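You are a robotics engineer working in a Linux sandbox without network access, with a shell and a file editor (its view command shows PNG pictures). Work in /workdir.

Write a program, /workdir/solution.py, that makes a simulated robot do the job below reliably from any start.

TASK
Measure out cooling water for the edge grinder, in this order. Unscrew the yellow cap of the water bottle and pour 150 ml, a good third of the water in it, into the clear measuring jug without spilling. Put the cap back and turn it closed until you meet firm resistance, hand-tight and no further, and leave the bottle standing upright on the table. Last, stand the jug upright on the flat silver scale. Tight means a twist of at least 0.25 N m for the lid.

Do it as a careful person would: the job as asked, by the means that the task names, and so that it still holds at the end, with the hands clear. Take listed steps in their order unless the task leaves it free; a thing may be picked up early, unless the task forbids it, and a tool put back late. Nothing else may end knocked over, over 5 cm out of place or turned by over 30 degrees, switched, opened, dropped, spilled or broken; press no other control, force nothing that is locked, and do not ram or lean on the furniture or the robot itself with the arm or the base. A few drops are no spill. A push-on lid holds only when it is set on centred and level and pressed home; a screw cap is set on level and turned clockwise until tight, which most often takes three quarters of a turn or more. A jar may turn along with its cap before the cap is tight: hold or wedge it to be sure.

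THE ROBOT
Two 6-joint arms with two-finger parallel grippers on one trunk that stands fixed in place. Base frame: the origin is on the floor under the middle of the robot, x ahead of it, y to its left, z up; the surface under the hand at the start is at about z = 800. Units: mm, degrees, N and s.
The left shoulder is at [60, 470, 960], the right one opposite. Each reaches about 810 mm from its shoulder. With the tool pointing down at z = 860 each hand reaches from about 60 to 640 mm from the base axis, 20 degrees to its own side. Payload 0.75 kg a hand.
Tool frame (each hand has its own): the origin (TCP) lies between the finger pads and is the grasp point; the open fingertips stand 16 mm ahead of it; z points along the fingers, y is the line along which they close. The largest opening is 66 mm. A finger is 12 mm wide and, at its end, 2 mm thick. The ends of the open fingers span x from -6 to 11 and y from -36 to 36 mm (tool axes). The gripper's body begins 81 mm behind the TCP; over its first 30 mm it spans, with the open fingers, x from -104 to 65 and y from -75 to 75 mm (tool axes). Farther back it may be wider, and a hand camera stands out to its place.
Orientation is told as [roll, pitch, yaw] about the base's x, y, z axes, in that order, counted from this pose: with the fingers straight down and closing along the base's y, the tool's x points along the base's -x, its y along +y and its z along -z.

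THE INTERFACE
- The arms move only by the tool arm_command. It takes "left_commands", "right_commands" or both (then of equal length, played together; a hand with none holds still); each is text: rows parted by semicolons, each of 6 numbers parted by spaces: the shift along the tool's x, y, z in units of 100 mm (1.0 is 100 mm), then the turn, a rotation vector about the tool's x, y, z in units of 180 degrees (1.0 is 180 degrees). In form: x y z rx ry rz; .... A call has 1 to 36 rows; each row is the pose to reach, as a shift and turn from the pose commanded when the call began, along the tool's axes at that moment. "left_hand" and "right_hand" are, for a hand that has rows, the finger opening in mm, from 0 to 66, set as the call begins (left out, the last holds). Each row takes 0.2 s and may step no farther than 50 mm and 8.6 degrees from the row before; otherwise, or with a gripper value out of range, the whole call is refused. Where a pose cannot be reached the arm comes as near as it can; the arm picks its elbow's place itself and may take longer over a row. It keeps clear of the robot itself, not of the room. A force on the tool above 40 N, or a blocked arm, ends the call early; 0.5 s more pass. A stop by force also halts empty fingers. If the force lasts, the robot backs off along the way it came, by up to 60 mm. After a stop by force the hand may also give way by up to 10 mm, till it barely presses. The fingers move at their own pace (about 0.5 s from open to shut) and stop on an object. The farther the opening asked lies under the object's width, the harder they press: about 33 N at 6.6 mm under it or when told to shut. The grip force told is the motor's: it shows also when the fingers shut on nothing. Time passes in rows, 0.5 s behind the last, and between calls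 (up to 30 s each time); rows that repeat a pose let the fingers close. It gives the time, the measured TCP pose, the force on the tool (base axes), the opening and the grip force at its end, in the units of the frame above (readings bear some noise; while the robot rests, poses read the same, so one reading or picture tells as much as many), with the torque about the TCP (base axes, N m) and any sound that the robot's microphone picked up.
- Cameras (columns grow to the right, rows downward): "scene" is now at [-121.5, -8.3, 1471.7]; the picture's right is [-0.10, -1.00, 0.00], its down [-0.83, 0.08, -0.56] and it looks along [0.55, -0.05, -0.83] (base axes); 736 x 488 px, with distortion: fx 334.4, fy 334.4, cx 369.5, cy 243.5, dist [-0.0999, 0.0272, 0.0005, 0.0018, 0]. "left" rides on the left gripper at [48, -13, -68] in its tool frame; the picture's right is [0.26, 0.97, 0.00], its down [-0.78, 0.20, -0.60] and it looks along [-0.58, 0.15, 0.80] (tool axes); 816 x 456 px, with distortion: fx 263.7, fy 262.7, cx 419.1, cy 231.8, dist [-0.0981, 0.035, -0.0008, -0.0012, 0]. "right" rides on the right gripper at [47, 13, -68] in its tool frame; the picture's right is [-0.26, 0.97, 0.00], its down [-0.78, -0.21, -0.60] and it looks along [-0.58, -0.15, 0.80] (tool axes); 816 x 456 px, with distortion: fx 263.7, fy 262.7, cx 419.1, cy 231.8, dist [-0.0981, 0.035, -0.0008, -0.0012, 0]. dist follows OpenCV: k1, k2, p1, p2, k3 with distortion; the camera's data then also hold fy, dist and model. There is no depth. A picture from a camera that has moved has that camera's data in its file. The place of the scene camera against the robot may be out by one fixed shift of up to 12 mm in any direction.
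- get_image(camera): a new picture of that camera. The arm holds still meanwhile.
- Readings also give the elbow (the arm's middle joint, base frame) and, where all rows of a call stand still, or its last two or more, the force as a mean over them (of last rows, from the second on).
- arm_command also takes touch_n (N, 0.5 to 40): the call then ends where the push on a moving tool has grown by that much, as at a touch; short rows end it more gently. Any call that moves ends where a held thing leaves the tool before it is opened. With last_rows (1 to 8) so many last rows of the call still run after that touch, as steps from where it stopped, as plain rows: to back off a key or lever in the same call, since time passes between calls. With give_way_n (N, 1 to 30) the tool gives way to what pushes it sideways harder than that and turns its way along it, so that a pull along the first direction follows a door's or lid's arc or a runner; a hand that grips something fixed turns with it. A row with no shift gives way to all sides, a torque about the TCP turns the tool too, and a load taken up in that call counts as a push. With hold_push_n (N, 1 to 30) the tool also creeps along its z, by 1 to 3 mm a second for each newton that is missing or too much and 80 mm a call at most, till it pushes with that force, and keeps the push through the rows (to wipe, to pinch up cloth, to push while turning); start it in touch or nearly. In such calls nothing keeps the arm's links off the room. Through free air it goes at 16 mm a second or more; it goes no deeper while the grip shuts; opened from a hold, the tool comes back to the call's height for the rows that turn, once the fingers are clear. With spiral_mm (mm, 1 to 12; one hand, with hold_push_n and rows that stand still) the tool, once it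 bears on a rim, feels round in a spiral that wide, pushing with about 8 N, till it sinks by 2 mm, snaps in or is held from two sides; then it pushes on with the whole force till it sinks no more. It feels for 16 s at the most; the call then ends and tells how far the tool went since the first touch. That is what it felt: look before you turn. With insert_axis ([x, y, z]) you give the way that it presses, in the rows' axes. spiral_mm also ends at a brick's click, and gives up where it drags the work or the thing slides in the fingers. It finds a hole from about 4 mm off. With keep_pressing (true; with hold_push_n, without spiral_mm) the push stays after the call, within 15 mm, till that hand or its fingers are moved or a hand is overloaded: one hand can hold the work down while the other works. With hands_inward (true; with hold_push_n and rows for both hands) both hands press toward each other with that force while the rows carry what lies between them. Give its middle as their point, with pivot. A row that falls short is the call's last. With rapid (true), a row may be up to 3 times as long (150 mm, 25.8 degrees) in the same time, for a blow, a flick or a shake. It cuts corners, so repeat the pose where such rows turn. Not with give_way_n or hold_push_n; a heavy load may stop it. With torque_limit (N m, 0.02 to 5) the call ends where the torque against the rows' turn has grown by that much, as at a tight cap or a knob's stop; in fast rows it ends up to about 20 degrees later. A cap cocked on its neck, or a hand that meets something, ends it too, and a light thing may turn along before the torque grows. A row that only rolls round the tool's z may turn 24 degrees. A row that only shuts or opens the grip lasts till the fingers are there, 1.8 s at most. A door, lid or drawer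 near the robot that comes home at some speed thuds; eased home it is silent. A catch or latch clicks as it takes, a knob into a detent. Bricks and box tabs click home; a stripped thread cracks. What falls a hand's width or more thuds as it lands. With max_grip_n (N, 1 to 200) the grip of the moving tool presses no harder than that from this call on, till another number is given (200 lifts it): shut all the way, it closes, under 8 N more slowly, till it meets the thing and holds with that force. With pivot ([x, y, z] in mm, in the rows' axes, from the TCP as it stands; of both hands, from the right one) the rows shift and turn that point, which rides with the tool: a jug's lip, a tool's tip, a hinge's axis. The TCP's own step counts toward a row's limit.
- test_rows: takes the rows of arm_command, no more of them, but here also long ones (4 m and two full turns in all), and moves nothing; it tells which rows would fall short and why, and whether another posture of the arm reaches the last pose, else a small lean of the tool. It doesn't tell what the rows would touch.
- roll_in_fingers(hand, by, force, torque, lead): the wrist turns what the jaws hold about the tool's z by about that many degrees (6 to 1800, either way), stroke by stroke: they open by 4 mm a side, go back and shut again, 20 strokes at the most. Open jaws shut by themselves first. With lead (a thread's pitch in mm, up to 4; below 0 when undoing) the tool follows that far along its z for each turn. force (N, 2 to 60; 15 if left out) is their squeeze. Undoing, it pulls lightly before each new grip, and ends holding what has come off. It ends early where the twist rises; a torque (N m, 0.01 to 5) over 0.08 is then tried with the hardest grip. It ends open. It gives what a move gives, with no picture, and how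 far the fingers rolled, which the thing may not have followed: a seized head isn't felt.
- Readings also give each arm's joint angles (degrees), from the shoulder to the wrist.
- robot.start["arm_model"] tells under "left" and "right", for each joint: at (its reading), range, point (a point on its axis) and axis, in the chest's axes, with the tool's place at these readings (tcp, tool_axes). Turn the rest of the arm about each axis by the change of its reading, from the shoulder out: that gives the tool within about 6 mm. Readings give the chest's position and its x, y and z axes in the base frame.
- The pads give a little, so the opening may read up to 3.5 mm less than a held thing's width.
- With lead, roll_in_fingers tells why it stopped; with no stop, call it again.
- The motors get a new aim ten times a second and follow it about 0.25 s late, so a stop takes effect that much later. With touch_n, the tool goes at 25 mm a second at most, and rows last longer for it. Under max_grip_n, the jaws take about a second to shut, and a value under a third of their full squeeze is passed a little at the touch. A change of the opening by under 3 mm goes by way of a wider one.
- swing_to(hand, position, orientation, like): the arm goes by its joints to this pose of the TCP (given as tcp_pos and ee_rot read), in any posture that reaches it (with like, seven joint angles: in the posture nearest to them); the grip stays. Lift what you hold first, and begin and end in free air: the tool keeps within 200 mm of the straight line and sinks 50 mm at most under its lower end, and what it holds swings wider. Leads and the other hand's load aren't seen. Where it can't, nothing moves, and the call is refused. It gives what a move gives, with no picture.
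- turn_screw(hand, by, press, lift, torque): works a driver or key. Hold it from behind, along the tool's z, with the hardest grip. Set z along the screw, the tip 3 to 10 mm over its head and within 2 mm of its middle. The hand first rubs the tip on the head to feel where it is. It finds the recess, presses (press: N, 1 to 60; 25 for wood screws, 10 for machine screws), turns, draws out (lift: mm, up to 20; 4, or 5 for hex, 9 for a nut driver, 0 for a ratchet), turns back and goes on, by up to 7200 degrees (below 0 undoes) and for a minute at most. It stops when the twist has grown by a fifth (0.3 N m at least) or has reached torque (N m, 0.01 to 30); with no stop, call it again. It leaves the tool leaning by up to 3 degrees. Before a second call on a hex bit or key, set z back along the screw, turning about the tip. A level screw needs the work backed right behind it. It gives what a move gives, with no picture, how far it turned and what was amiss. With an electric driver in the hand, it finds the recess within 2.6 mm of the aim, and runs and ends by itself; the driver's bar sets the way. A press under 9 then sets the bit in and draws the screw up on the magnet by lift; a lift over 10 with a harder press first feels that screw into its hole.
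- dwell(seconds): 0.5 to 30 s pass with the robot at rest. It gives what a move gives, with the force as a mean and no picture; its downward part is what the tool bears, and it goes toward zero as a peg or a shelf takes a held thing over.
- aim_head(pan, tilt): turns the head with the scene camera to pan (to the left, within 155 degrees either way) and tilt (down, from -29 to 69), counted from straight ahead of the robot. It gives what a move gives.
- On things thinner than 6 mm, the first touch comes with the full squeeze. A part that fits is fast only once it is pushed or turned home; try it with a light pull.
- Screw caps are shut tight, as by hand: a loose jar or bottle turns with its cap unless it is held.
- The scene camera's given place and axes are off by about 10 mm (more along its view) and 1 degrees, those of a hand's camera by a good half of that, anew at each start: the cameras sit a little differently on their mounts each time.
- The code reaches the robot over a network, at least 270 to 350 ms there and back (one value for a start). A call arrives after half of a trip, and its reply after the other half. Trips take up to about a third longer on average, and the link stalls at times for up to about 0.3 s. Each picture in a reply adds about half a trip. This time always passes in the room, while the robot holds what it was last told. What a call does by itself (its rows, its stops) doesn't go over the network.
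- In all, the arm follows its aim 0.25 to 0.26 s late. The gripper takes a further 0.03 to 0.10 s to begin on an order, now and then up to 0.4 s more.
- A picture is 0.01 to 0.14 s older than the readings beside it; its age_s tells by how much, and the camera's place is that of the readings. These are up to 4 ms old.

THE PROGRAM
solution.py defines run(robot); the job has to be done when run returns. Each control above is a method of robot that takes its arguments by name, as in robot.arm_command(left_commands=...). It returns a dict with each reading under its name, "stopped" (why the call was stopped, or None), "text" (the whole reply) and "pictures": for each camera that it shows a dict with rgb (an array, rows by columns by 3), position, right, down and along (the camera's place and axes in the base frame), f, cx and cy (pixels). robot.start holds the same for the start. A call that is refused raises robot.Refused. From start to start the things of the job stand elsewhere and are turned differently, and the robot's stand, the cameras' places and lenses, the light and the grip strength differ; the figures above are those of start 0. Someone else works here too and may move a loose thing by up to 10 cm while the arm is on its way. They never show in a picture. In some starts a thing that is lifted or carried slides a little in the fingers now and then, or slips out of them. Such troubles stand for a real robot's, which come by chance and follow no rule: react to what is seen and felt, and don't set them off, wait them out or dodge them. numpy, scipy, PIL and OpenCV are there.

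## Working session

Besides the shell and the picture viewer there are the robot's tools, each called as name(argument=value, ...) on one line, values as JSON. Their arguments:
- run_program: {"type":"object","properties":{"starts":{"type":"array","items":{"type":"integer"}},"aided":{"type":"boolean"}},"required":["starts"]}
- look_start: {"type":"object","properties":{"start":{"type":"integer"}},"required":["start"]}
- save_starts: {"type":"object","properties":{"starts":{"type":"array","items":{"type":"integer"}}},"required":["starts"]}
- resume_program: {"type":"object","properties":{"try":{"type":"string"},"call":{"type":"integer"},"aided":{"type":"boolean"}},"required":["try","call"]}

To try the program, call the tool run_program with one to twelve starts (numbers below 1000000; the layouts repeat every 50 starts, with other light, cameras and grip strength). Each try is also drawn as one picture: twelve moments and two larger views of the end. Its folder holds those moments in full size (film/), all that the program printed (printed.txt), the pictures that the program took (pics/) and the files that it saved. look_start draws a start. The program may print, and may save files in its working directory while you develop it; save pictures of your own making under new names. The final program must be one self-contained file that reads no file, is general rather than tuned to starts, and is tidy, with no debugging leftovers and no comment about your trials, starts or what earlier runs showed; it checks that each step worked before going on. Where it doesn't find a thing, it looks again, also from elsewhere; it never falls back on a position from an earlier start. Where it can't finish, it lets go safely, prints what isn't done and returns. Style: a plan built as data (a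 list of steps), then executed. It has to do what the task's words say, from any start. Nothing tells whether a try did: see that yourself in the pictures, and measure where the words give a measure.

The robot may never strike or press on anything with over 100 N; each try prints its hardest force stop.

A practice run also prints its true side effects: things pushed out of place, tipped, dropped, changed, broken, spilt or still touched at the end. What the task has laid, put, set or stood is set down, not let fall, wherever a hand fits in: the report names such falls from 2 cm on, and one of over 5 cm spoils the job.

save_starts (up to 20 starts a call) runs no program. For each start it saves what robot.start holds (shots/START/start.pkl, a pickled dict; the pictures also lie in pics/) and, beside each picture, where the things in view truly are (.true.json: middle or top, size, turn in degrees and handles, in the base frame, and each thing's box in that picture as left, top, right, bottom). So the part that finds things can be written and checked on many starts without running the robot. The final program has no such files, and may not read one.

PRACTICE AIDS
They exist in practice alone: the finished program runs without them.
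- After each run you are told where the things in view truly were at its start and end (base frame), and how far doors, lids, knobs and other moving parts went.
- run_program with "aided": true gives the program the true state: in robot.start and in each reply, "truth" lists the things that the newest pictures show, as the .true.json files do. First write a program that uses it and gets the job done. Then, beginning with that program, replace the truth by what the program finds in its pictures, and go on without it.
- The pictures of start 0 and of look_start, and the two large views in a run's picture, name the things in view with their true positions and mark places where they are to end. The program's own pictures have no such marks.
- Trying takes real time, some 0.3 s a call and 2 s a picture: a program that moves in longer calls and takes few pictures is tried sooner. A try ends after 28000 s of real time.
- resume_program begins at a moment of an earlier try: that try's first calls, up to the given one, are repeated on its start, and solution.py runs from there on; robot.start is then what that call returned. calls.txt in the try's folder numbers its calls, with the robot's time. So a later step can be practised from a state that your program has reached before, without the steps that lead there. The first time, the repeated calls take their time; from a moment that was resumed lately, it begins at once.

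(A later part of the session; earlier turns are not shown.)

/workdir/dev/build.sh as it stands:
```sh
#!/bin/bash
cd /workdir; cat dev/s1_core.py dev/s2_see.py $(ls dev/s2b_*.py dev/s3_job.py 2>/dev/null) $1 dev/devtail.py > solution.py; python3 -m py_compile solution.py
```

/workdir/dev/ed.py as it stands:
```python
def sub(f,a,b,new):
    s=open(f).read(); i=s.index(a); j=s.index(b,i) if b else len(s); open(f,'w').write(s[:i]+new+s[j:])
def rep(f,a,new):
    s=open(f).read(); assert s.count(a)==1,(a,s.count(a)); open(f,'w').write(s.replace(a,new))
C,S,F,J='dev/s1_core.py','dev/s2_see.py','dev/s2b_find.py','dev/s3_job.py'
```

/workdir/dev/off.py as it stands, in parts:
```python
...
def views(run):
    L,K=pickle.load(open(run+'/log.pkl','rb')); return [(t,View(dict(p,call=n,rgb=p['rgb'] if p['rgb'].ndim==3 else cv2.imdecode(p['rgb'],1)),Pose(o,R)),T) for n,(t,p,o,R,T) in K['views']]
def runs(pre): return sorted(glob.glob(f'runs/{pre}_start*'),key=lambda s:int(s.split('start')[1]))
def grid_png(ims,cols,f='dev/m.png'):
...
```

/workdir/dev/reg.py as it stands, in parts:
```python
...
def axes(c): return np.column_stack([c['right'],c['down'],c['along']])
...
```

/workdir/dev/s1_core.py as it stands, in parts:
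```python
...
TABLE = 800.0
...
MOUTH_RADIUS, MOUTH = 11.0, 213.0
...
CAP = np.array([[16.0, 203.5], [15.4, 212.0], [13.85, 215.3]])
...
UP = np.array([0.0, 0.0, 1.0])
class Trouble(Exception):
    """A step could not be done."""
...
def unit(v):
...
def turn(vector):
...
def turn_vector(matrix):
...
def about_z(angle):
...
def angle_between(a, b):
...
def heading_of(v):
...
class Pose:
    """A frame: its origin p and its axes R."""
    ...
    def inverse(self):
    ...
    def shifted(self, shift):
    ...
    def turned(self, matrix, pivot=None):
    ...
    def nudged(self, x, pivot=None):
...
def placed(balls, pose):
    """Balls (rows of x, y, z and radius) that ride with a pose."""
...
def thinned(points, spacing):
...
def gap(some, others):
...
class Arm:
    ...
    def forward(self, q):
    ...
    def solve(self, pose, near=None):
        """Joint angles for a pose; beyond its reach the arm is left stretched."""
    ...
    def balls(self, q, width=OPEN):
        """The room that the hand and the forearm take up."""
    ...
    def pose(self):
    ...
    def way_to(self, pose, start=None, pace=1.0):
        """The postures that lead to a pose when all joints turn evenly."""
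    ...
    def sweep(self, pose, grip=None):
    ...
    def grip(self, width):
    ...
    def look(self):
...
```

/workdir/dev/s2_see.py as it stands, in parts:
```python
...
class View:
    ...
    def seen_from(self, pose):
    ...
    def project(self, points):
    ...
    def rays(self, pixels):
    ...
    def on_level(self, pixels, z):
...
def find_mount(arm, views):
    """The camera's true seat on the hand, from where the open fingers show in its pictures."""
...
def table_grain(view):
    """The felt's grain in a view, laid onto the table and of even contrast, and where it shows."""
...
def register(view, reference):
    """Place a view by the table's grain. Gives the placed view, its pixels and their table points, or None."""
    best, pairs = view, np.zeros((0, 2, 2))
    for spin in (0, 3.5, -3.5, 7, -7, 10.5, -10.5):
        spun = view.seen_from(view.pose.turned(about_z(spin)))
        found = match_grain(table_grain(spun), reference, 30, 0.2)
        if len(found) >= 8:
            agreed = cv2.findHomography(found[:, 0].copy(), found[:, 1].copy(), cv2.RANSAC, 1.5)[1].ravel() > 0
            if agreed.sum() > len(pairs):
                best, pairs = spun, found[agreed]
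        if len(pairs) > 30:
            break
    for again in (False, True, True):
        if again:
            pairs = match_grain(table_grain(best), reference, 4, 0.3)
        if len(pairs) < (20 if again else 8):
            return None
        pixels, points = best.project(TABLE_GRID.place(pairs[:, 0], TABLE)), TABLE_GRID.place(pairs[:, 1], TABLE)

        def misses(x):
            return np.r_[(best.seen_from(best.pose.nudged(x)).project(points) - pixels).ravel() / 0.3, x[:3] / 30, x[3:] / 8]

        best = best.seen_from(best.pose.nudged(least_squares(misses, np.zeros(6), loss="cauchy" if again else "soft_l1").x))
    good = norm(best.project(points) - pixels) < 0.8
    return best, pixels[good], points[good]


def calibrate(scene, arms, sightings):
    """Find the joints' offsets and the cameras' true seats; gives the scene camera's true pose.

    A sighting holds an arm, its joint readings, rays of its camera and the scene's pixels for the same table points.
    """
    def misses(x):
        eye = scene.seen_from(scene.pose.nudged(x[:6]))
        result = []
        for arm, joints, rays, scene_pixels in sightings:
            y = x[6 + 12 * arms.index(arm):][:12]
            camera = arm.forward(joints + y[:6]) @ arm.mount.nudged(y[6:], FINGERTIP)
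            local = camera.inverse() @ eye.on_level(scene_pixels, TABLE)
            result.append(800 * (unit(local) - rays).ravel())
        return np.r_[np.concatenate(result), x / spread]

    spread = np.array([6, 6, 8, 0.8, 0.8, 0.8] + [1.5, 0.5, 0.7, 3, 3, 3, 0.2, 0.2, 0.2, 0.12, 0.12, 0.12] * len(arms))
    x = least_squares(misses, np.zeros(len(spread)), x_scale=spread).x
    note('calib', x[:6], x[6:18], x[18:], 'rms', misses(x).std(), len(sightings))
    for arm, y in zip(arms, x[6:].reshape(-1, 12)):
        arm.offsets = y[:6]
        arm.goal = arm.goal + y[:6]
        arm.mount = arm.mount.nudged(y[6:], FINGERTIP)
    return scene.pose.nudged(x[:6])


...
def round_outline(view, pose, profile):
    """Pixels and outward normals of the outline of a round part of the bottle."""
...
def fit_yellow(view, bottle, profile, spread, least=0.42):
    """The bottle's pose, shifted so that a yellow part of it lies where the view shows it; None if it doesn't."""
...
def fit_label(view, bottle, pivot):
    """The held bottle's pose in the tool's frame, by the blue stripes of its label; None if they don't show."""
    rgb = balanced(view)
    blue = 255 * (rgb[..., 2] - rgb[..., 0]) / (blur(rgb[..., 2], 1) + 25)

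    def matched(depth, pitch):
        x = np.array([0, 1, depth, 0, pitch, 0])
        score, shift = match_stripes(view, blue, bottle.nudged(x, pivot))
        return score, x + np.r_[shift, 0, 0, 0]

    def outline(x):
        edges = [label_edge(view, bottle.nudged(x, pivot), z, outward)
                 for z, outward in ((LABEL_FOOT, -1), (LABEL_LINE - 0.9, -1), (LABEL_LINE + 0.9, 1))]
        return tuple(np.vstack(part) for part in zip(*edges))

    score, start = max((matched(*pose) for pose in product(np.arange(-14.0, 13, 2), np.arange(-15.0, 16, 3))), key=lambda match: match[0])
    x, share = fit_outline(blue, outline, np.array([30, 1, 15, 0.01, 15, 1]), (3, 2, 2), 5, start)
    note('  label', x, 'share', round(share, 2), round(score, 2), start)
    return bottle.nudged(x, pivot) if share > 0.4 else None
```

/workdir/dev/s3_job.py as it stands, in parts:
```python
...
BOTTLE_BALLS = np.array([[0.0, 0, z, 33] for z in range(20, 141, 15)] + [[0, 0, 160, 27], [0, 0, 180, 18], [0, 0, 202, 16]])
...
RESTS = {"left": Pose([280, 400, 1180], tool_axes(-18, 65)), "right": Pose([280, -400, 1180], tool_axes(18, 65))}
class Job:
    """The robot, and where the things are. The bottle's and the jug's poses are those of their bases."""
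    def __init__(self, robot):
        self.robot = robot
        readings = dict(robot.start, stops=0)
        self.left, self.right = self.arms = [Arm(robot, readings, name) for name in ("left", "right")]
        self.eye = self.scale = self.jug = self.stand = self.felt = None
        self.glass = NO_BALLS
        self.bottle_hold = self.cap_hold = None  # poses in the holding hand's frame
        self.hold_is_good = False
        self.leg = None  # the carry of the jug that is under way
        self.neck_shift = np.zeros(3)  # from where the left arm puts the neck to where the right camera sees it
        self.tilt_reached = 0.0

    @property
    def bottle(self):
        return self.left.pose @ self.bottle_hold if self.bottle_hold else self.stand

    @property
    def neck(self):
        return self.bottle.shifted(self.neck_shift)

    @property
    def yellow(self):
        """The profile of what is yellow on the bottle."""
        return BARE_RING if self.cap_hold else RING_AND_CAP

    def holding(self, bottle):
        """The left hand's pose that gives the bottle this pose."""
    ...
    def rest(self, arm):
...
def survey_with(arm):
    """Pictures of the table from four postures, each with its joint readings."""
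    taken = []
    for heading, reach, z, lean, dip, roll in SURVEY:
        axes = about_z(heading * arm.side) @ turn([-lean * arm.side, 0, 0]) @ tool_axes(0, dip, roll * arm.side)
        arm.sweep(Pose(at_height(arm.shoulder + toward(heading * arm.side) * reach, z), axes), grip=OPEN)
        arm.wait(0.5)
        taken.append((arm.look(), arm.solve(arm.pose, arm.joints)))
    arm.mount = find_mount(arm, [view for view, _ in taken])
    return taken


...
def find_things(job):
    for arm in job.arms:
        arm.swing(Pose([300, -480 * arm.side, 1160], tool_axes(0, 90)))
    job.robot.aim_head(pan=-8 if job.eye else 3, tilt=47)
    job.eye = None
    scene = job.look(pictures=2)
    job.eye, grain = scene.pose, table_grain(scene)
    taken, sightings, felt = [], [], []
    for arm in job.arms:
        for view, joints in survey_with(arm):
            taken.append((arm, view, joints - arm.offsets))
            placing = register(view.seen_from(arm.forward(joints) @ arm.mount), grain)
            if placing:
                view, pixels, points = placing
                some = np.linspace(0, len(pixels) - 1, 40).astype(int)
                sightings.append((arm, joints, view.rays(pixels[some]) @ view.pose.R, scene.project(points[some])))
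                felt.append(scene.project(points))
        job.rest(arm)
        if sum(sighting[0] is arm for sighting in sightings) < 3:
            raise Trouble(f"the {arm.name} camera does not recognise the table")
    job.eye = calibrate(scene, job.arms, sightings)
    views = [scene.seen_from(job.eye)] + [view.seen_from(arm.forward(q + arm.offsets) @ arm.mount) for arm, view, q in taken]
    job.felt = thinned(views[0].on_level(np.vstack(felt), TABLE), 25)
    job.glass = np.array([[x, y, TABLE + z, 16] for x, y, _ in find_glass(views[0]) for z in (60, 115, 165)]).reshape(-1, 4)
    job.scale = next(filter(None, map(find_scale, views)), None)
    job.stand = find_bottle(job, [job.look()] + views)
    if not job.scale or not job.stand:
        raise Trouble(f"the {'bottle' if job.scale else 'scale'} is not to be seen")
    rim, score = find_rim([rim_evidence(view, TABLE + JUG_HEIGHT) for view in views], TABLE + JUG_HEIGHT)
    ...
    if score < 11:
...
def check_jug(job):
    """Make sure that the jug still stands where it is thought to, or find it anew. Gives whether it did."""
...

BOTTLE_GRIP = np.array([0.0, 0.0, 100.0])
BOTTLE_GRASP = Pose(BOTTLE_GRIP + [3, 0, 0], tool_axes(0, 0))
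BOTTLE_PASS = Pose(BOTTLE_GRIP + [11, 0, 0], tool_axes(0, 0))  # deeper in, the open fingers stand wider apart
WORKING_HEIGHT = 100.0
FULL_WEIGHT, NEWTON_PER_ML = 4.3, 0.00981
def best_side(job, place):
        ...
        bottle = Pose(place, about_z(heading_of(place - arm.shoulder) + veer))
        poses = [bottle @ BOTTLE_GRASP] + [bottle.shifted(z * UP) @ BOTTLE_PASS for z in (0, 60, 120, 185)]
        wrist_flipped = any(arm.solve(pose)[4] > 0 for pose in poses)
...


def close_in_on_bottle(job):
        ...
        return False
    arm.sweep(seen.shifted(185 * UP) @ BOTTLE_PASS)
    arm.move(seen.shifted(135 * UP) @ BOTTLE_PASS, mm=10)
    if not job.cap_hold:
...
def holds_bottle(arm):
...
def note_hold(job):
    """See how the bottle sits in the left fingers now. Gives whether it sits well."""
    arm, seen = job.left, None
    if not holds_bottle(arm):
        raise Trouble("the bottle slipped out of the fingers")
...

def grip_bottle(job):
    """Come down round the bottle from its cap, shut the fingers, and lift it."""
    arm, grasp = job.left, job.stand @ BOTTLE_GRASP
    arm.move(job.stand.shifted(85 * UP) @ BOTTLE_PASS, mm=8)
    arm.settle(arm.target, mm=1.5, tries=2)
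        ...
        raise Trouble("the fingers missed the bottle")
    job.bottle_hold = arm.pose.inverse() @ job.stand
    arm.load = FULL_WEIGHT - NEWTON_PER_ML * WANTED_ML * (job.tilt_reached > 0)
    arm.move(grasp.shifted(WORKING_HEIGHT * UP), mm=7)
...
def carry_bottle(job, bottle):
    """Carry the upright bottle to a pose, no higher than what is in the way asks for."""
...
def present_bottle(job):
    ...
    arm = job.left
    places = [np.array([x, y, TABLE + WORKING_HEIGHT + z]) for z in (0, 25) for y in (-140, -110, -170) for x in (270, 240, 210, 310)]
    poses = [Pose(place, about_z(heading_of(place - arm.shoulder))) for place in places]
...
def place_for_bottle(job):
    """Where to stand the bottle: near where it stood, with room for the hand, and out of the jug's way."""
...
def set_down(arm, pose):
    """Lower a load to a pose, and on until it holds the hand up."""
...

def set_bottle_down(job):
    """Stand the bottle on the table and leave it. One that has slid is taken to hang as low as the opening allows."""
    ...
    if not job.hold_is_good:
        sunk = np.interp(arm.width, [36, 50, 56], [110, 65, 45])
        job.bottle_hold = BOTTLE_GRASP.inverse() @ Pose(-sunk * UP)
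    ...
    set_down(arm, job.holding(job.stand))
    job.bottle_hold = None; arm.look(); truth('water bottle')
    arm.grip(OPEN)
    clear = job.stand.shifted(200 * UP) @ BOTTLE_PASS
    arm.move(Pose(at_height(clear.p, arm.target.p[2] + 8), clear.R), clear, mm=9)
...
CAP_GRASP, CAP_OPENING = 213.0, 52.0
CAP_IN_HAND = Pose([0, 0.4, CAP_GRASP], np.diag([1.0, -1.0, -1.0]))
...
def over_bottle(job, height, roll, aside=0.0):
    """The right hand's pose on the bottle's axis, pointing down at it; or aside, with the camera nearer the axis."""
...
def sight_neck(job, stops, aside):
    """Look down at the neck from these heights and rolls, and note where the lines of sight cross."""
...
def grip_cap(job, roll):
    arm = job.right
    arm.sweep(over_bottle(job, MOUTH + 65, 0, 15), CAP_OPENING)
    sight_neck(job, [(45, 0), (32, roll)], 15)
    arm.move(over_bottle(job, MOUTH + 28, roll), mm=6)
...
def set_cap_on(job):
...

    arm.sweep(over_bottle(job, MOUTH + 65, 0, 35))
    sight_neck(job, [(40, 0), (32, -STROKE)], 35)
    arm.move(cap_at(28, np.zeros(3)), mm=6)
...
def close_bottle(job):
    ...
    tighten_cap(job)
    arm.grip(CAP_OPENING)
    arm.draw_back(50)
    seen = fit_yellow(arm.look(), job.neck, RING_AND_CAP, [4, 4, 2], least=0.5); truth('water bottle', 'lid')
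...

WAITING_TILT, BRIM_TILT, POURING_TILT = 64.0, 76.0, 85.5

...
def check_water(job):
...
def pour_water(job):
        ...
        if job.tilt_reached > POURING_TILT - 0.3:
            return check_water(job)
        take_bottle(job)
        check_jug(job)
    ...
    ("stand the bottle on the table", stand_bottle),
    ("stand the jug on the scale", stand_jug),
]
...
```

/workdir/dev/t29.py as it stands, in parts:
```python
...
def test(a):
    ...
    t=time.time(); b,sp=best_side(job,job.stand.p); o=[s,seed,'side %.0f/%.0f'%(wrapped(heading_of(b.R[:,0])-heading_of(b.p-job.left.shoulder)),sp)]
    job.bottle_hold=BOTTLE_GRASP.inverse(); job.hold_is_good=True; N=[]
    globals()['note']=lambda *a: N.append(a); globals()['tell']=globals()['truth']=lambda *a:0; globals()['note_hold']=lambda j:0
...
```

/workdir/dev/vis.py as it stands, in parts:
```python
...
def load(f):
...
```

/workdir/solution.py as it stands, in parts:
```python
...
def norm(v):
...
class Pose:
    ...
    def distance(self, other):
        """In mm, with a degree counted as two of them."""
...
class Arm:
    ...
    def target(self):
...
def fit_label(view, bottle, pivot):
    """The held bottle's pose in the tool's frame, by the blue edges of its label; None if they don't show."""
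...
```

```bash
cd /workdir && cat > /tmp/e.py <<'E'
exec(open('dev/ed.py').read())
rep(S,'''    for spin in (0, 3.5, -3.5, 7, -7, 10.5, -10.5):
        spun = view.seen_from(view.pose.turned(about_z(spin)))
''','''    for spin in product((0, 6, -6), (0, 6, -6), (0, 3.5, -3.5, 7, -7)):
        spun = view.seen_from(view.pose.turned(turn(spin)))
''')
rep(S,'''def calibrate(scene''','''JOINT_SPREAD = np.array([1.5, 0.5, 0.7, 3, 3, 3])


def sight_table(arm, taken, scene):
    """Sightings from an arm's views and joint readings. Each view that is placed gives a better guess at the next."""
    def misses(y):
        turns = [turn_vector((arm.forward(q + y) @ arm.mount).R @ axes.T) for q, axes in seen]
        return np.r_[np.ravel(turns), y / JOINT_SPREAD]

    sightings, seen, offsets, grain = [], [], np.zeros(6), table_grain(scene)
    for view, joints in taken:
        placing = register(view.seen_from(arm.forward(joints + offsets) @ arm.mount), grain)
        if placing:
            view, pixels, points = placing
            sightings.append((arm, joints, view.rays(pixels) @ view.pose.R, scene.project(points)))
            seen.append((joints, view.pose.R))
            offsets = least_squares(misses, offsets).x
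    if len(sightings) < 3:
        raise Trouble(f"the {arm.name} camera does not recognise the table")
    return sightings


def calibrate(scene''')
rep(S,'''            local = camera.inverse() @ eye.on_level(scene_pixels, TABLE)
            result.append(800 * (unit(local) - rays).ravel())''','''            some = np.linspace(0, len(rays) - 1, 40).astype(int)
            local = camera.inverse() @ eye.on_level(scene_pixels[some], TABLE)
            result.append(800 * (unit(local) - rays[some]).ravel())''')
rep(S,"[1.5, 0.5, 0.7, 3, 3, 3, 0.2,","[*JOINT_SPREAD, 0.2,")
rep(S,'''        arm.offsets = y[:6]
        arm.goal = arm.goal + y[:6]
''','''        arm.goal, arm.offsets = arm.goal - arm.offsets + y[:6], y[:6]
''')
rep(S,"np.array([30, 1, 15, 0.01, 15, 1])","np.array([30, 1, 15, 0.01, 15, 0.5])")
rep(S,"return bottle.nudged(x, pivot) if share > 0.4","return bottle.nudged(x * [1, 0, 1, 0, 1, 0], pivot) if share > 0.4 and score > 0.9")
rep(J,"taken.append((arm.look(), arm.solve(arm.pose, arm.joints)))","taken.append((arm.look(), arm.solve(arm.pose, arm.joints) - arm.offsets))")
rep(J,'''each with its joint readings."""''','''each with its joint readings; the steepest first."""''')
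rep(J,'''for view, _ in taken])
    return taken''','''for view, _ in taken])
    return sorted(taken, key=lambda entry: entry[0].pose.R[2, 2])''')
sub(J,"    job.eye, grain = scene.pose","    job.glass =",'''    job.eye, taken, sightings = scene.pose, {}, []
    for arm in job.arms:
        taken[arm] = survey_with(arm)
        job.rest(arm)
        sightings += sight_table(arm, taken[arm], scene)
    job.eye = calibrate(scene, job.arms, sightings)
    views = [scene.seen_from(job.eye)]
    views += [view.seen_from(arm.forward(q + arm.offsets) @ arm.mount) for arm in job.arms for view, q in taken[arm]]
    job.felt = thinned(views[0].on_level(np.vstack([pixels for *_, pixels in sightings]), TABLE), 25)
''')
rep(J,"BOTTLE_GRIP = np.array([0.0, 0.0, 100.0])","BOTTLE_GRIP = np.array([0.0, 0.0, 93.0])")
rep(J,"for z in (0, 60, 120, 185)]","for z in (0, 60, 120, 192)]")
rep(J,"seen.shifted(185 * UP)","seen.shifted(192 * UP)")
rep(J,"seen.shifted(135 * UP)","seen.shifted(142 * UP)")
rep(J,"job.stand.shifted(85 * UP)","job.stand.shifted(92 * UP)")
rep(J,"job.stand.shifted(200 * UP) @ BOTTLE_PASS","job.stand.shifted(207 * UP) @ BOTTLE_PASS")
rep(J,"[110, 65, 45]","[117, 72, 52]")
rep(J,"WORKING_HEIGHT = 100.0","WORKING_HEIGHT = 95.0")
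rep(J,"for z in (0, 25) for y in (-140, -110, -170) for x in (270, 240, 210, 310)]","for z in (0, 20) for y in (-160, -190) for x in (255, 230, 205)]")
rep(J,"arm.sweep(over_bottle(job, MOUTH + 65, 0, 15), CAP_OPENING)\n    ","arm.grip(CAP_OPENING)\n    ")
rep(J,"    arm.sweep(over_bottle(job, MOUTH + 65, 0, 35))\n    sight_neck(job, [(40, 0)","    sight_neck(job, [(42, 0)")
rep(J,"76.0, 85.5","76.0, 85.1")
rep(J,"            return check_water(job)\n","            return\n")
rep(J,'''    ("stand the jug on''','''    ("see that the water is in the jug", check_water),
    ("stand the jug on''')
E
python3 /tmp/e.py; cat > /tmp/t.py <<'E'
exec(open('dev/off.py').read())
class R: start=pickle.load(open('shots/0/start.pkl','rb'))
job=Job(R); p=np.array([255,-160,895.]); job.stand=Pose(p,about_z(heading_of(p-job.left.shoulder))); a=job.right
for h,s in((45,15),(42,35)):
  print([int(gap(a.balls(q,52),placed(BOTTLE_BALLS,job.stand))) for q in a.way_to(over_bottle(job,MOUTH+h,0,s),RESTS['right'])])
note=print
for r in ['runs/016_start17','runs/015_start18']:
  job=Job(R); V=views(r); sc=V[0][1]; S=[]
  for arm in job.arms:
    vs=[v for t,v,_ in V if t==arm.name][:4]
    if r.endswith('17') and arm is job.right: continue
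    arm.mount=find_mount(arm,vs); t=time.time()
    s=sight_table(arm,sorted([(v,arm.solve(Pose(*v.picture['tool']))) for v in vs],key=lambda e:e[0].pose.R[2,2]),sc); print([len(x[2]) for x in s],time.time()-t); S+=s
  calibrate(sc,job.arms,S)
E
python3 /tmp/t.py;  python3 dev/t29.py 0 1 2 3 4| cut -c1-200 > /tmp/o.txt; grep -v -E "255. -160.  895.*moved.*\('" /tmp/o.txt; awk '{print $4}' /tmp/o.txt | grep -v "^-\?0/" | xargs
```

```text
[187, 175, 163, 150, 136, 121, 106, 91, 75, 60, 46, 36, 30, 32]
[187, 175, 163, 150, 136, 121, 105, 89, 74, 59, 45, 36, 32, 37]
[310, 145, 203, 182] 3.487301826477051
calib [  0.1   5.1 -17.   -0.4   0.5   0.6] [ 1.1  0.  -0.3 -5.2 -2.  -4.   0.1 -0.3 -0.5  0.7  0.4  0. ] [0. 0. 0. 0. 0. 0. 0. 0. 0. 0. 0. 0.] rms 0.5974673908115611 4
[302, 182, 296, 284] 2.1892037391662598
[272, 228, 301, 219] 2.0856988430023193
calib [  7.7  -6.4 -15.8  -0.1   0.3   1.3] [-1.8 -0.4  0.6  3.4  2.3 -3.3 -0.   0.3  0.5  0.2 -0.1 -0. ] [ 0.4  0.2 -0.6  1.2 -0.4  1.5 -0.1 -0.5  0.3  0.  -0.1  0. ] rms 0.5877295878042582 8
1 1 side 0/229 [ 255. -160.  895.] ((1, 0, 12), 16) moved 0/229 carry 993/185/0 1002/69/0 1002/69/0 988/184/0 NOLEG 2s
4 1 side 0/65 [ 255. -160.  895.] ((1, 0, 12), 16) moved 98/161 carry 993/80/0 1002/69/0 1002/69/0 988/174/0 NOLEG 2s
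8 1 side 0/132 [ 255. -160.  895.] ((1, 0, 12), 16) moved 0/132 carry 993/122/0 1002/69/0 1002/69/0 988/122/0 NOLEG 2s
10 1 side 0/205 [ 255. -160.  895.] ((1, 0, 12), 16) moved 0/205 carry 993/191/0 1002/69/0 1002/69/0 988/193/0 NOLEG 2s
0 3 side 0/77 [ 230. -160.  895.] ((1, 15, 12), 15) moved 0/77 carry 1083/30/0 1002/56/0 1002/56/0 1078/25/0 ('right', 75, 1, -12, 0, 0) 1s
11 3 side 0/161 [ 255. -160.  895.] ((1, -15, 12), 14) moved 0/161 carry 993/175/0 1002/67/0 1002/67/0 988/174/0 NOLEG 2s
-10/35 -10/112 10/21 -30/24 -40/20 -10/78 -20/-1002
```

```bash
cd /workdir && cat > dev/t47.py <<'E'
exec(open('dev/off.py').read())
ims=[]
for a in sys.argv[1:]:
    r='runs/'+a; V=views(r); L,K=pickle.load(open(r+'/log.pkl','rb'))
    la=pickle.loads(K['job'][-1][1][1])[2]; m=Pose(*la['mount'][1:])
    vs=[(v,T) for t,v,T in V if t=='right' and 25<v.picture['width']<36]
    for v,T in (vs[0],vs[-1]):
            v=v.seen_from(m); N=[]; note=lambda *a:N.append(a); b=fit_yellow(v,CAP_IN_HAND,CAP,[4,.5,4]); b=Pose(N[-1][2],CAP_IN_HAND.R)
            im=v.rgb.copy()
            for q in round_outline(v,b,CAP)[0]: cv2.circle(im,tuple(q.round().astype(int)),1,(255,0,0),-1)
            u=v.project(np.zeros(3)).astype(int); im=cv2.resize(im[u[1]-110:u[1]+90,u[0]-120:u[0]+120],None,fx=1.5,fy=1.5)
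            tl=angle_between(-UP,v.picture['tool'][1][:,2])
            cv2.putText(im,'%s %s %s t%s/%.0f'%(v.picture['call'],N[-1][4],N[-1][6],T['lid']['tilt'],tl),(2,18),0,0.5,(255,255,0),1); ims.append(im)
grid_png(ims,4)
E
python3 dev/t47.py 016_start{1,2,4,8}
```

```text
(no output)
```

View /workdir/dev/m.png

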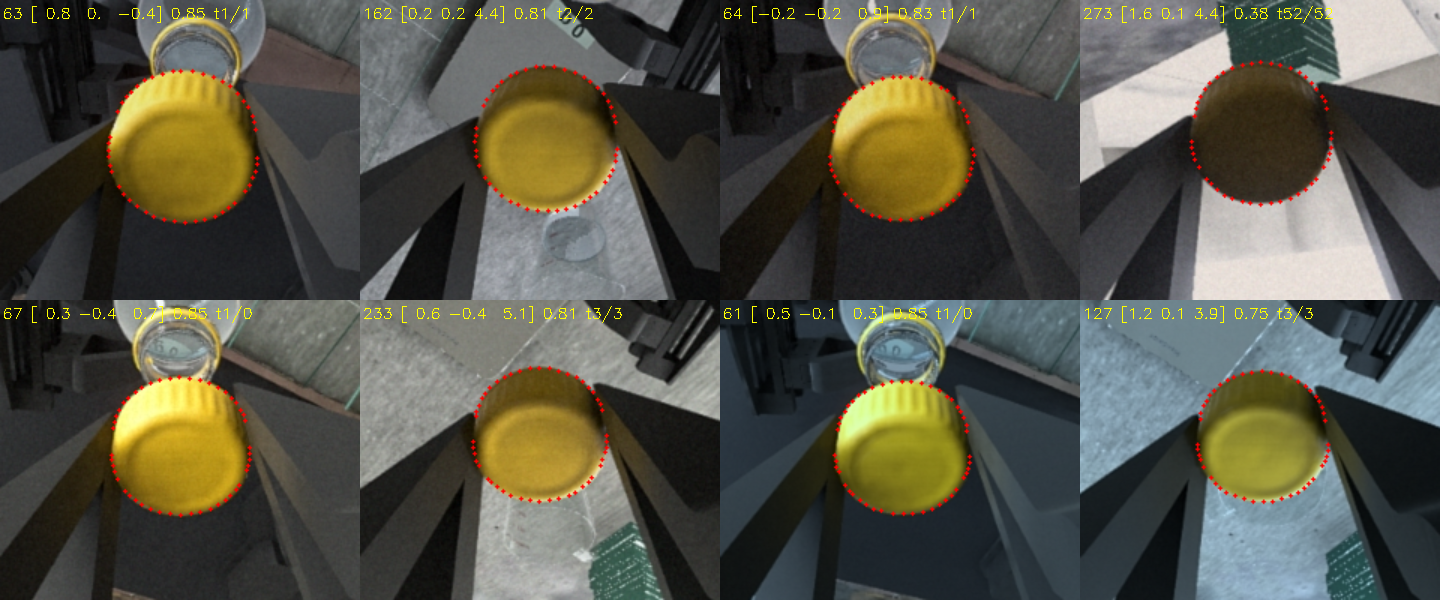

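```bash
cd /workdir && cat > /tmp/e.py <<'E'
exec(open('dev/ed.py').read())
rep(J,"        self.hold_is_good = False\n","        self.hold_was_seen = False\n")
rep(J,'''    @property
    def neck(self):''','''    @property
    def hold_is_good(self):
        return self.hold_was_seen and (self.bottle_hold @ BOTTLE_GRASP).distance(Pose([0, 0, 0])) < 32

    @property
    def neck(self):''')
sub(J,"    arm, seen = job.left, None\n","def grip_bottle",'''    arm, hold = job.left, BOTTLE_GRASP.inverse()
    if not holds_bottle(arm):
        raise Trouble("the bottle slipped out of the fingers")
    seen = arm.width > 50 and fit_label(arm.look().seen_from(arm.mount), hold, hold @ BOTTLE_GRIP)
    job.bottle_hold, job.hold_was_seen = seen or job.bottle_hold, bool(seen)
    return job.hold_is_good


''')
sub(J,"def set_bottle_down","    job.bottle_hold = None; arm",'''def allow_for_slide(job):
    """Take a bottle whose label doesn't show to hang as low as the fingers' opening allows."""
    if not job.hold_was_seen:
        sunk = np.interp(job.left.width, [36, 50, 56], [117, 72, 52])
        job.bottle_hold = BOTTLE_GRASP.inverse() @ Pose(-sunk * UP)


def set_bottle_down(job):
    """Stand the bottle on the table and leave it."""
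    arm = job.left
    if norm((arm.target.p - job.stand.p)[:2]) > 25:
        note_hold(job)
        allow_for_slide(job)
        check_jug(job)
        job.stand = place_for_bottle(job)
        carry_bottle(job, job.stand.shifted(28 * UP))
    allow_for_slide(job)
    set_down(arm, job.holding(job.stand))
''')
rep(J,"    job.bottle_hold = arm.pose.inverse() @ job.stand\n","    job.bottle_hold, job.hold_was_seen = arm.pose.inverse() @ job.stand, False\n")
E
python3 /tmp/e.py; sed -i 's/job.hold_is_good=True/job.hold_was_seen=True/' dev/t29.py; dev/build.sh; grep -n "hold_is_good" dev/s3_job.py; python3 -m pyflakes solution.py 2>&1 | head -5
```

```text
31:    def hold_is_good(self):
249:    return job.hold_is_good
271:        if job.bottle_hold and not job.hold_is_good:
278:        if job.bottle_hold and job.hold_is_good:
325:        if job.hold_is_good:
638:            if job.hold_is_good and bring_mouth_over_jug(job, bottle_at):
python3.13: No module named pyflakes
```

run_program(starts=[1,2,4,8,17,15], aided=true)

```text
start 1: the program ran to its end; ended at 449 s after 191 calls; force stops 0; side effects: none; picture: runs/017_start1/film.png
truly, at the start (base frame, mm): water bottle middle [362.0, 245.0, 906.0], turned -38.0 degrees; measuring jug middle [611.0, 102.0, 872.0], turned -26.0 degrees; bench scale pan top [458.0, -90.0, 818.0], turned -90.0 degrees; lid middle [362.0, 245.0, 1010.0], turned -38.0 degrees; single glass square middle [308.0, -417.0, 802.0], turned -83.0 degrees; first square of the single glass strip middle [302.0, -247.0, 802.0], turned -91.0 degrees; second square of the single glass strip middle [411.0, -249.0, 802.0], turned -91.0 degrees
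truly, at the end (base frame, mm): water bottle middle [357.0, 250.0, 906.0], turned -46.0 degrees; measuring jug middle [470.0, -95.0, 890.0], turned -45.0 degrees; bench scale pan top [458.0, -90.0, 818.0], turned -90.0 degrees; lid middle [357.0, 250.0, 1010.0], turned 15.0 degrees; single glass square middle [308.0, -417.0, 802.0], turned -83.0 degrees; first square of the single glass strip middle [302.0, -247.0, 802.0], turned -91.0 degrees; second square of the single glass strip middle [411.0, -249.0, 802.0], turned -91.0 degrees; bench scale tare button middle [354.0, -145.0, 819.0], slid to -0.0 (shut 0.0, open 2.0); top square of the stack middle [675.0, 416.0, 973.0], turned -89.0 degrees
truly, parts that move: bench scale tare button slides from 0 (shut) to 2 (open) mm: -0 at the start, -0 to -0 on the way, -0 at the end
cpu 27

start 2: the program ran to its end; ended at 392 s after 162 calls; force stops 0; side effects: none; picture: runs/017_start2/film.png
truly, at the start (base frame, mm): water bottle middle [331.0, 135.0, 906.0], turned -97.0 degrees; measuring jug middle [507.0, 205.0, 872.0], turned 144.0 degrees; bench scale pan top [408.0, -90.0, 818.0], turned -90.0 degrees; lid middle [331.0, 135.0, 1010.0], turned -97.0 degrees; single glass square middle [258.0, -417.0, 802.0], turned -83.0 degrees; top square of the stack middle [625.0, 416.0, 973.0], turned -89.0 degrees; stacked glass square middle [627.0, 415.0, 968.0], turned -90.0 degrees; stacked glass square middle [624.0, 417.0, 963.0], turned -90.0 degrees; stacked glass square middle [624.0, 416.0, 958.0], turned -90.0 degrees; stacked glass square middle [624.0, 414.0, 953.0], turned -89.0 degrees; stacked glass square middle [624.0, 415.0, 948.0], turned -89.0 degrees; stacked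 glass square middle [624.0, 416.0, 943.0], turned -89.0 degrees; stacked glass square middle [622.0, 415.0, 938.0], turned -89.0 degrees; stacked glass square middle [623.0, 416.0, 933.0], turned -89.0 degrees; first square of the single glass strip middle [252.0, -247.0, 802.0], turned -91.0 degrees; tenth square from the top of the stack middle [623.0, 416.0, 928.0], turned -89.0 degrees
truly, at the end (base frame, mm): water bottle middle [284.0, 102.0, 906.0], turned -107.0 degrees; measuring jug middle [406.0, -84.0, 890.0], turned 130.0 degrees; bench scale pan top [408.0, -90.0, 818.0], turned -90.0 degrees; lid middle [284.0, 102.0, 1010.0], turned -52.0 degrees; single glass square middle [258.0, -417.0, 802.0], turned -83.0 degrees; top square of the stack middle [625.0, 416.0, 973.0], turned -89.0 degrees; first square of the single glass strip middle [252.0, -247.0, 802.0], turned -91.0 degrees; stacked glass square middle [627.0, 415.0, 968.0], turned -90.0 degrees; stacked glass square middle [624.0, 417.0, 963.0], turned -90.0 degrees; stacked glass square middle [624.0, 416.0, 958.0], turned -90.0 degrees; second square of the single glass strip middle [361.0, -249.0, 802.0], turned -91.0 degrees; stacked glass square middle [624.0, 414.0, 953.0], turned -89.0 degrees; stacked glass square middle [624.0, 415.0, 948.0], turned -89.0 degrees; stacked glass square middle [624.0, 416.0, 943.0], turned -89.0 degrees; stacked glass square middle [622.0, 415.0, 938.0], turned -89.0 degrees; stacked glass square middle [623.0, 416.0, 933.0], turned -89.0 degrees
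truly, parts that move: bench scale tare button slides from 0 (shut) to 2 (open) mm: -0 at the start, -0 to -0 on the way, -0 at the end
cpu 25

start 4: the program ran to its end; ended at 560 s after 221 calls; force stops 0; side effects: none; picture: runs/017_start4/film.png
truly, at the start (base frame, mm): water bottle middle [435.0, 17.0, 906.0], turned 15.0 degrees; measuring jug middle [567.0, 116.0, 872.0], turned 84.0 degrees; bench scale pan top [408.0, -140.0, 818.0], turned -90.0 degrees; lid middle [435.0, 17.0, 1010.0], turned 15.0 degrees; bench scale tare button middle [304.0, -195.0, 819.0], slid to -0.0 (shut 0.0, open 2.0); bench scale middle [390.0, -140.0, 809.0], turned -90.0 degrees; first square of the single glass strip middle [252.0, -297.0, 802.0], turned -91.0 degrees; second square of the single glass strip middle [361.0, -299.0, 802.0], turned -91.0 degrees; top square of the stack middle [625.0, 365.0, 973.0], turned -89.0 degrees; stacked glass square middle [627.0, 365.0, 968.0], turned -90.0 degrees; stacked glass square middle [624.0, 367.0, 963.0], turned -90.0 degrees; stacked glass square middle [624.0, 366.0, 958.0], turned -90.0 degrees; stacked glass square middle [624.0, 364.0, 953.0], turned -89.0 degrees; stacked glass square middle [624.0, 365.0, 948.0], turned -89.0 degrees; stacked glass square middle [624.0, 365.0, 943.0], turned -89.0 degrees; stacked glass square middle [622.0, 365.0, 938.0], turned -89.0 degrees
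truly, at the end (base frame, mm): water bottle middle [330.0, 109.0, 906.0], turned 15.0 degrees; measuring jug middle [404.0, -122.0, 890.0], turned 70.0 degrees; bench scale pan top [408.0, -140.0, 818.0], turned -90.0 degrees; lid middle [330.0, 109.0, 1010.0], turned 79.0 degrees; single glass square middle [258.0, -467.0, 802.0], turned -83.0 degrees; first square of the single glass strip middle [252.0, -297.0, 802.0], turned -91.0 degrees; second square of the single glass strip middle [361.0, -299.0, 802.0], turned -91.0 degrees; top square of the stack middle [625.0, 365.0, 973.0], turned -89.0 degrees; stacked glass square middle [627.0, 365.0, 968.0], turned -90.0 degrees; stacked glass square middle [624.0, 367.0, 963.0], turned -90.0 degrees; stacked glass square middle [624.0, 366.0, 958.0], turned -90.0 degrees; stacked glass square middle [624.0, 364.0, 953.0], turned -89.0 degrees; stacked glass square middle [624.0, 365.0, 948.0], turned -89.0 degrees; bench scale tare button middle [304.0, -195.0, 819.0], slid to -0.0 (shut 0.0, open 2.0); stacked glass square middle [624.0, 365.0, 943.0], turned -89.0 degrees; stacked glass square middle [622.0, 365.0, 938.0], turned -89.0 degrees
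truly, parts that move: bench scale tare button slides from 0 (shut) to 2 (open) mm: -0 at the start, -0 to -0 on the way, -0 at the end
cpu 37

start 8: the program ran to its end; ended at 389 s after 164 calls; force stops 0; side effects: none; picture: runs/017_start8/film.png
truly, at the start (base frame, mm): water bottle middle [426.0, 183.0, 906.0], turned -159.0 degrees; measuring jug middle [592.0, 70.0, 872.0], turned -19.0 degrees; bench scale pan top [408.0, -140.0, 818.0], turned -90.0 degrees; lid middle [426.0, 183.0, 1010.0], turned -159.0 degrees; single glass square middle [258.0, -467.0, 802.0], turned -83.0 degrees; first square of the single glass strip middle [252.0, -297.0, 802.0], turned -91.0 degrees; second square of the single glass strip middle [361.0, -299.0, 802.0], turned -91.0 degrees; top square of the stack middle [625.0, 366.0, 973.0], turned -89.0 degrees; stacked glass square middle [627.0, 365.0, 968.0], turned -90.0 degrees; stacked glass square middle [624.0, 367.0, 963.0], turned -90.0 degrees; stacked glass square middle [624.0, 366.0, 958.0], turned -90.0 degrees; stacked glass square middle [624.0, 364.0, 953.0], turned -89.0 degrees; stacked glass square middle [624.0, 365.0, 948.0], turned -89.0 degrees; stacked glass square middle [624.0, 366.0, 943.0], turned -89.0 degrees; stacked glass square middle [622.0, 365.0, 938.0], turned -89.0 degrees; third square of the single glass strip middle [470.0, -301.0, 802.0], turned -91.0 degrees
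truly, at the end (base frame, mm): water bottle middle [426.0, 182.0, 906.0], turned -161.0 degrees; measuring jug middle [419.0, -137.0, 890.0], turned -17.0 degrees; bench scale pan top [408.0, -140.0, 818.0], turned -90.0 degrees; lid middle [426.0, 182.0, 1010.0], turned -116.0 degrees; single glass square middle [258.0, -467.0, 802.0], turned -83.0 degrees; first square of the single glass strip middle [252.0, -297.0, 802.0], turned -91.0 degrees; second square of the single glass strip middle [361.0, -299.0, 802.0], turned -91.0 degrees; top square of the stack middle [625.0, 366.0, 973.0], turned -89.0 degrees; stacked glass square middle [627.0, 365.0, 968.0], turned -90.0 degrees; stacked glass square middle [624.0, 367.0, 963.0], turned -90.0 degrees; stacked glass square middle [624.0, 366.0, 958.0], turned -90.0 degrees; stacked glass square middle [624.0, 364.0, 953.0], turned -89.0 degrees; bench scale tare button middle [304.0, -195.0, 819.0], slid to -0.0 (shut 0.0, open 2.0); stacked glass square middle [624.0, 365.0, 948.0], turned -89.0 degrees; stacked glass square middle [624.0, 366.0, 943.0], turned -89.0 degrees; stacked glass square middle [622.0, 365.0, 938.0], turned -89.0 degrees
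truly, parts that move: bench scale tare button slides from 0 (shut) to 2 (open) mm: -0 at the start, -0 to -0 on the way, -0 at the end
cpu 26

start 17: the program ran to its end; ended at 591 s after 252 calls; force stops 0; side effects: none; picture: runs/017_start17/film.png
truly, at the start (base frame, mm): water bottle middle [358.0, 74.0, 906.0], turned -104.0 degrees; measuring jug middle [535.0, 52.0, 872.0], turned -4.0 degrees; bench scale pan top [408.0, -140.0, 818.0], turned -90.0 degrees; lid middle [358.0, 74.0, 1010.0], turned -104.0 degrees; bench scale tare button middle [304.0, -195.0, 819.0], slid to -0.0 (shut 0.0, open 2.0); bench scale middle [390.0, -140.0, 809.0], turned -90.0 degrees; first square of the single glass strip middle [252.0, -297.0, 802.0], turned -91.0 degrees; second square of the single glass strip middle [361.0, -299.0, 802.0], turned -91.0 degrees; third square of the single glass strip middle [470.0, -301.0, 802.0], turned -91.0 degrees
truly, at the end (base frame, mm): water bottle middle [316.0, 83.0, 906.0], turned -109.0 degrees; measuring jug middle [414.0, -152.0, 890.0], turned -56.0 degrees; bench scale pan top [408.0, -140.0, 818.0], turned -90.0 degrees; lid middle [316.0, 83.0, 1010.0], turned -49.0 degrees; single glass square middle [258.0, -467.0, 802.0], turned -83.0 degrees; first square of the single glass strip middle [252.0, -297.0, 802.0], turned -91.0 degrees; second square of the single glass strip middle [361.0, -299.0, 802.0], turned -91.0 degrees; top square of the stack middle [625.0, 366.0, 973.0], turned -89.0 degrees; stacked glass square middle [627.0, 365.0, 968.0], turned -90.0 degrees; stacked glass square middle [624.0, 367.0, 963.0], turned -90.0 degrees; bench scale tare button middle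 [304.0, -195.0, 819.0], slid to -0.0 (shut 0.0, open 2.0); stacked glass square middle [624.0, 366.0, 958.0], turned -90.0 degrees; stacked glass square middle [624.0, 364.0, 953.0], turned -89.0 degrees; stacked glass square middle [624.0, 365.0, 948.0], turned -89.0 degrees; stacked glass square middle [624.0, 366.0, 943.0], turned -89.0 degrees; stacked glass square middle [622.0, 365.0, 938.0], turned -89.0 degrees
truly, parts that move: bench scale tare button slides from 0 (shut) to 2 (open) mm: -0 at the start, -0 to -0 on the way, -0 at the end
cpu 33

start 15: the program ran to its end; ended at 485 s after 206 calls; force stops 0; side effects: none; picture: runs/017_start15/film.png
truly, at the start (base frame, mm): water bottle middle [499.0, 280.0, 906.0], turned 64.0 degrees; measuring jug middle [567.0, 114.0, 872.0], turned 41.0 degrees; bench scale pan top [408.0, -90.0, 818.0], turned -90.0 degrees; lid middle [499.0, 280.0, 1010.0], turned 64.0 degrees; single glass square middle [258.0, -417.0, 802.0], turned -83.0 degrees; top square of the stack middle [625.0, 416.0, 973.0], turned -89.0 degrees; stacked glass square middle [627.0, 415.0, 968.0], turned -90.0 degrees; stacked glass square middle [624.0, 417.0, 963.0], turned -90.0 degrees; stacked glass square middle [624.0, 416.0, 958.0], turned -90.0 degrees; stacked glass square middle [624.0, 414.0, 953.0], turned -89.0 degrees; stacked glass square middle [624.0, 415.0, 948.0], turned -89.0 degrees; stacked glass square middle [624.0, 416.0, 943.0], turned -89.0 degrees; stacked glass square middle [622.0, 415.0, 938.0], turned -89.0 degrees; stacked glass square middle [623.0, 416.0, 933.0], turned -89.0 degrees; tenth square from the top of the stack middle [623.0, 416.0, 928.0], turned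 -89.0 degrees; stacked glass square middle [622.0, 415.0, 923.0], turned -89.0 degrees
truly, at the end (base frame, mm): water bottle middle [494.0, 281.0, 906.0], turned 60.0 degrees; measuring jug middle [423.0, -90.0, 890.0], turned 3.0 degrees; bench scale pan top [408.0, -90.0, 818.0], turned -90.0 degrees; lid middle [494.0, 281.0, 1010.0], turned 107.0 degrees; single glass square middle [258.0, -417.0, 802.0], turned -83.0 degrees; top square of the stack middle [625.0, 416.0, 973.0], turned -89.0 degrees; stacked glass square middle [627.0, 415.0, 968.0], turned -90.0 degrees; stacked glass square middle [624.0, 417.0, 963.0], turned -90.0 degrees; first square of the single glass strip middle [252.0, -247.0, 802.0], turned -91.0 degrees; stacked glass square middle [624.0, 416.0, 958.0], turned -90.0 degrees; stacked glass square middle [624.0, 414.0, 953.0], turned -89.0 degrees; second square of the single glass strip middle [361.0, -249.0, 802.0], turned -91.0 degrees; stacked glass square middle [624.0, 415.0, 948.0], turned -89.0 degrees; stacked glass square middle [624.0, 416.0, 943.0], turned -89.0 degrees; stacked glass square middle [622.0, 415.0, 938.0], turned -89.0 degrees; stacked glass square middle [623.0, 416.0, 933.0], turned -89.0 degrees
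truly, parts that move: bench scale tare button slides from 0 (shut) to 2 (open) mm: -0 at the start, -0 to -0 on the way, -0 at the end
cpu 29
```

```bash
cd /workdir; mkdir -p dev/v017 && cp dev/s*.py dev/v017/; cat > dev/sum.sh <<'E'
#!/bin/bash
for r in /workdir/runs/$1_*; do echo "## $r"; 
echo " label:" $(grep " label " $r/n.txt | tr -d '[]' | awk '{s=sprintf("%d,%d,%d",$4,$6,$8); if((($4-a)^2+($6-b)^2+($8-c)^2>9)||$11<0.5||$12<1.1||NR==1) printf "%s:(%s)%.2f/%.2f ",$1,s,$11,$12; a=$4;b=$6;c=$8}')
echo " grips:" $(grep -c "grip left" $r/n.txt) $(grep -h -E "TILT|\] on |TROUBLE|  water [0-9]| > " $r/n.txt | cut -c1-130)
echo " twist:" $(grep twist $r/n.txt | tail -5 | awk '{printf "%d:%s/%s ",$4,$6,$7}')
echo " jug:" $(grep -h -E "\] leg" $r/n.txt | cut -d'(' -f2 | cut -d'a' -f1) $(grep -E "\] (pinch|lifted|over) " $r/n.txt | sed 's/.* w //' | cut -d' ' -f1) "tilt" $(grep "TRUE measuring" $r/n.txt | tr -d '[],' | awk '{printf "%s@%d ",$10,$11}')
echo " low yellow:" $(grep " yellow " $r/n.txt | awk '$NF<0.6{printf "%s n%s %s; ",$1,$4,$NF}')
done
E
chmod +x dev/sum.sh; dev/sum.sh 017; python3 dev/disp.py 017
```

```text
## /workdir/runs/017_start1
 label: 68:(2,-2,0)0.82/1.32 108:(9,-2,8)0.29/1.08 112:(2,-2,0)0.68/1.08 117:(6,-4,0)0.76/1.64 151:(12,-5,-2)0.83/1.49
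 grips: 2 [112 272] TILT 85.0 85.0 85.0 [131 318] on [ 0.7 -0.5 5.3] [164 386] water 36 55.5
 twist: 82:0.06/-0.09 90:0.25/-0.15 94:0.26/-0.25 98:0.39/-0.31 102:0.45/-0.36
 jug: 'left', 42, 1, 0, 0, 9.9 9.9 9.9 tilt 2@799 2@847 2@817 0@818
 low yellow: [61 n5 0.58;
## /workdir/runs/017_start15
 label: 45:(2,-1,0)0.84/1.21 48:(13,-10,-2)0.91/1.80 69:(18,-5,-5)0.33/1.11 71:(18,7,-4)0.34/1.10 78:(30,-1,-1)0.02/0.64 106:(1,3,0)0.86/1.38 133:(11,-2,0)0.91/1.95
 grips: 2 [128 309] TILT 85.03 85.03 85.03 [147 355] on [0.7 0.1 1.9] [181 426] water 36 62.9
 twist: 90:0.2/-0.16 94:0.19/-0.21 98:0.35/-0.28 102:0.35/-0.36 106:0.52/-0.39
 jug: 'left', 60, 1, 48, 25, 3.4 3.4 3.4 tilt 2@798 2@839 2@817 0@818
 low yellow:
## /workdir/runs/017_start17
 label: 45:(2,0,0)0.36/1.13 73:(5,-2,5)0.40/1.11 101:(3,-3,-2)0.86/0.95 103:(3,-3,-1)0.88/1.09 126:(14,-11,13)0.38/0.97 128:(14,-12,14)0.37/0.95 132:(14,-11,14)0.41/0.97 154:(0,7,-5)0.52/1.10 158:(-2,4,-11)0.47/1.11 161:(2,5,-2)0.50/1.25 168:(2,5,-2)0.49/1.34 176:(2,5,-2)0.48/1.42 186:(2,5,-2)0.49/1.30 212:(4,0,0)0.89/1.36 216:(4,0,0)0.83/1.05
 grips: 4 [136 322] > arm_command ['the left forearm leant on something, up to 12 N'] [139 332] > arm_command ['the left forearm leant on something, up to 5 N'] [181 432] TILT 85.2 85.2 85.19 [196 470] on [0.5 1.2 2.3] [227 533] water 34 58.75
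 twist: 82:0.05/-0.03 90:0.24/-0.14 94:0.28/-0.23 98:0.36/-0.25 102:0.52/-0.37
 jug: 'left', 42, -1, 0, -25, 7.7 7.7 7.7 tilt 3@798 2@843 3@816 0@818
 low yellow:
## /workdir/runs/017_start2
 label: 45:(3,0,0)0.83/1.47 93:(10,-4,0)0.84/1.42 124:(21,-5,1)0.93/1.33
 grips: 1 [88 220] TILT 85.03 85.03 85.02 [104 262] on [-0.1 -0.4 3.1] [137 330] water 36 67.9
 twist: 82:0.11/-0.04 90:0.21/-0.1 94:0.33/-0.28 98:0.38/-0.32 102:0.44/-0.38
 jug: 'left', 50, 1, 0, 0, 6.8 5.8 5.6 tilt 1@798 3@840 4@813 0@818
 low yellow: [38 n5 0.44;
## /workdir/runs/017_start4
 label: 48:(0,-1,0)0.76/1.25 73:(0,-1,0)0.63/1.05 80:(-1,-1,-2)0.36/1.04 82:(1,-2,0)0.80/1.05 89:(1,-2,0)0.80/1.01 108:(3,1,-3)0.72/1.22 117:(10,-3,0)0.57/1.39 124:(12,-3,-1)0.60/0.97
 grips: 2 [141 364] TILT 85.14 85.14 85.14 [156 404] on [0.5 1. 5.4] [191 482] water 35 52.52
 twist: 90:0.2/-0.19 94:0.28/-0.22 98:0.36/-0.28 102:0.38/-0.32 106:0.51/-0.41
 jug: 'left', 42, -1, -36, -25, 10.3 10.3 10.3 tilt 1@800 0@844 1@817 0@818
 low yellow:
## /workdir/runs/017_start8
 label: 45:(2,0,0)0.78/1.41
 grips: 1 [88 218] TILT 85.12 85.12 85.12 [104 258] on [0.6 0.3 2.8] [136 324] water 36 59.96
 twist: 90:0.24/-0.17 94:0.28/-0.25 98:0.39/-0.29 102:0.43/-0.3 106:0.5/-0.4
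 jug: 'left', 42, 1, 0, 25, 10.2 10.2 10.2 tilt 2@799 2@847 3@817 0@818
 low yellow: [38 n5 0.44;
```

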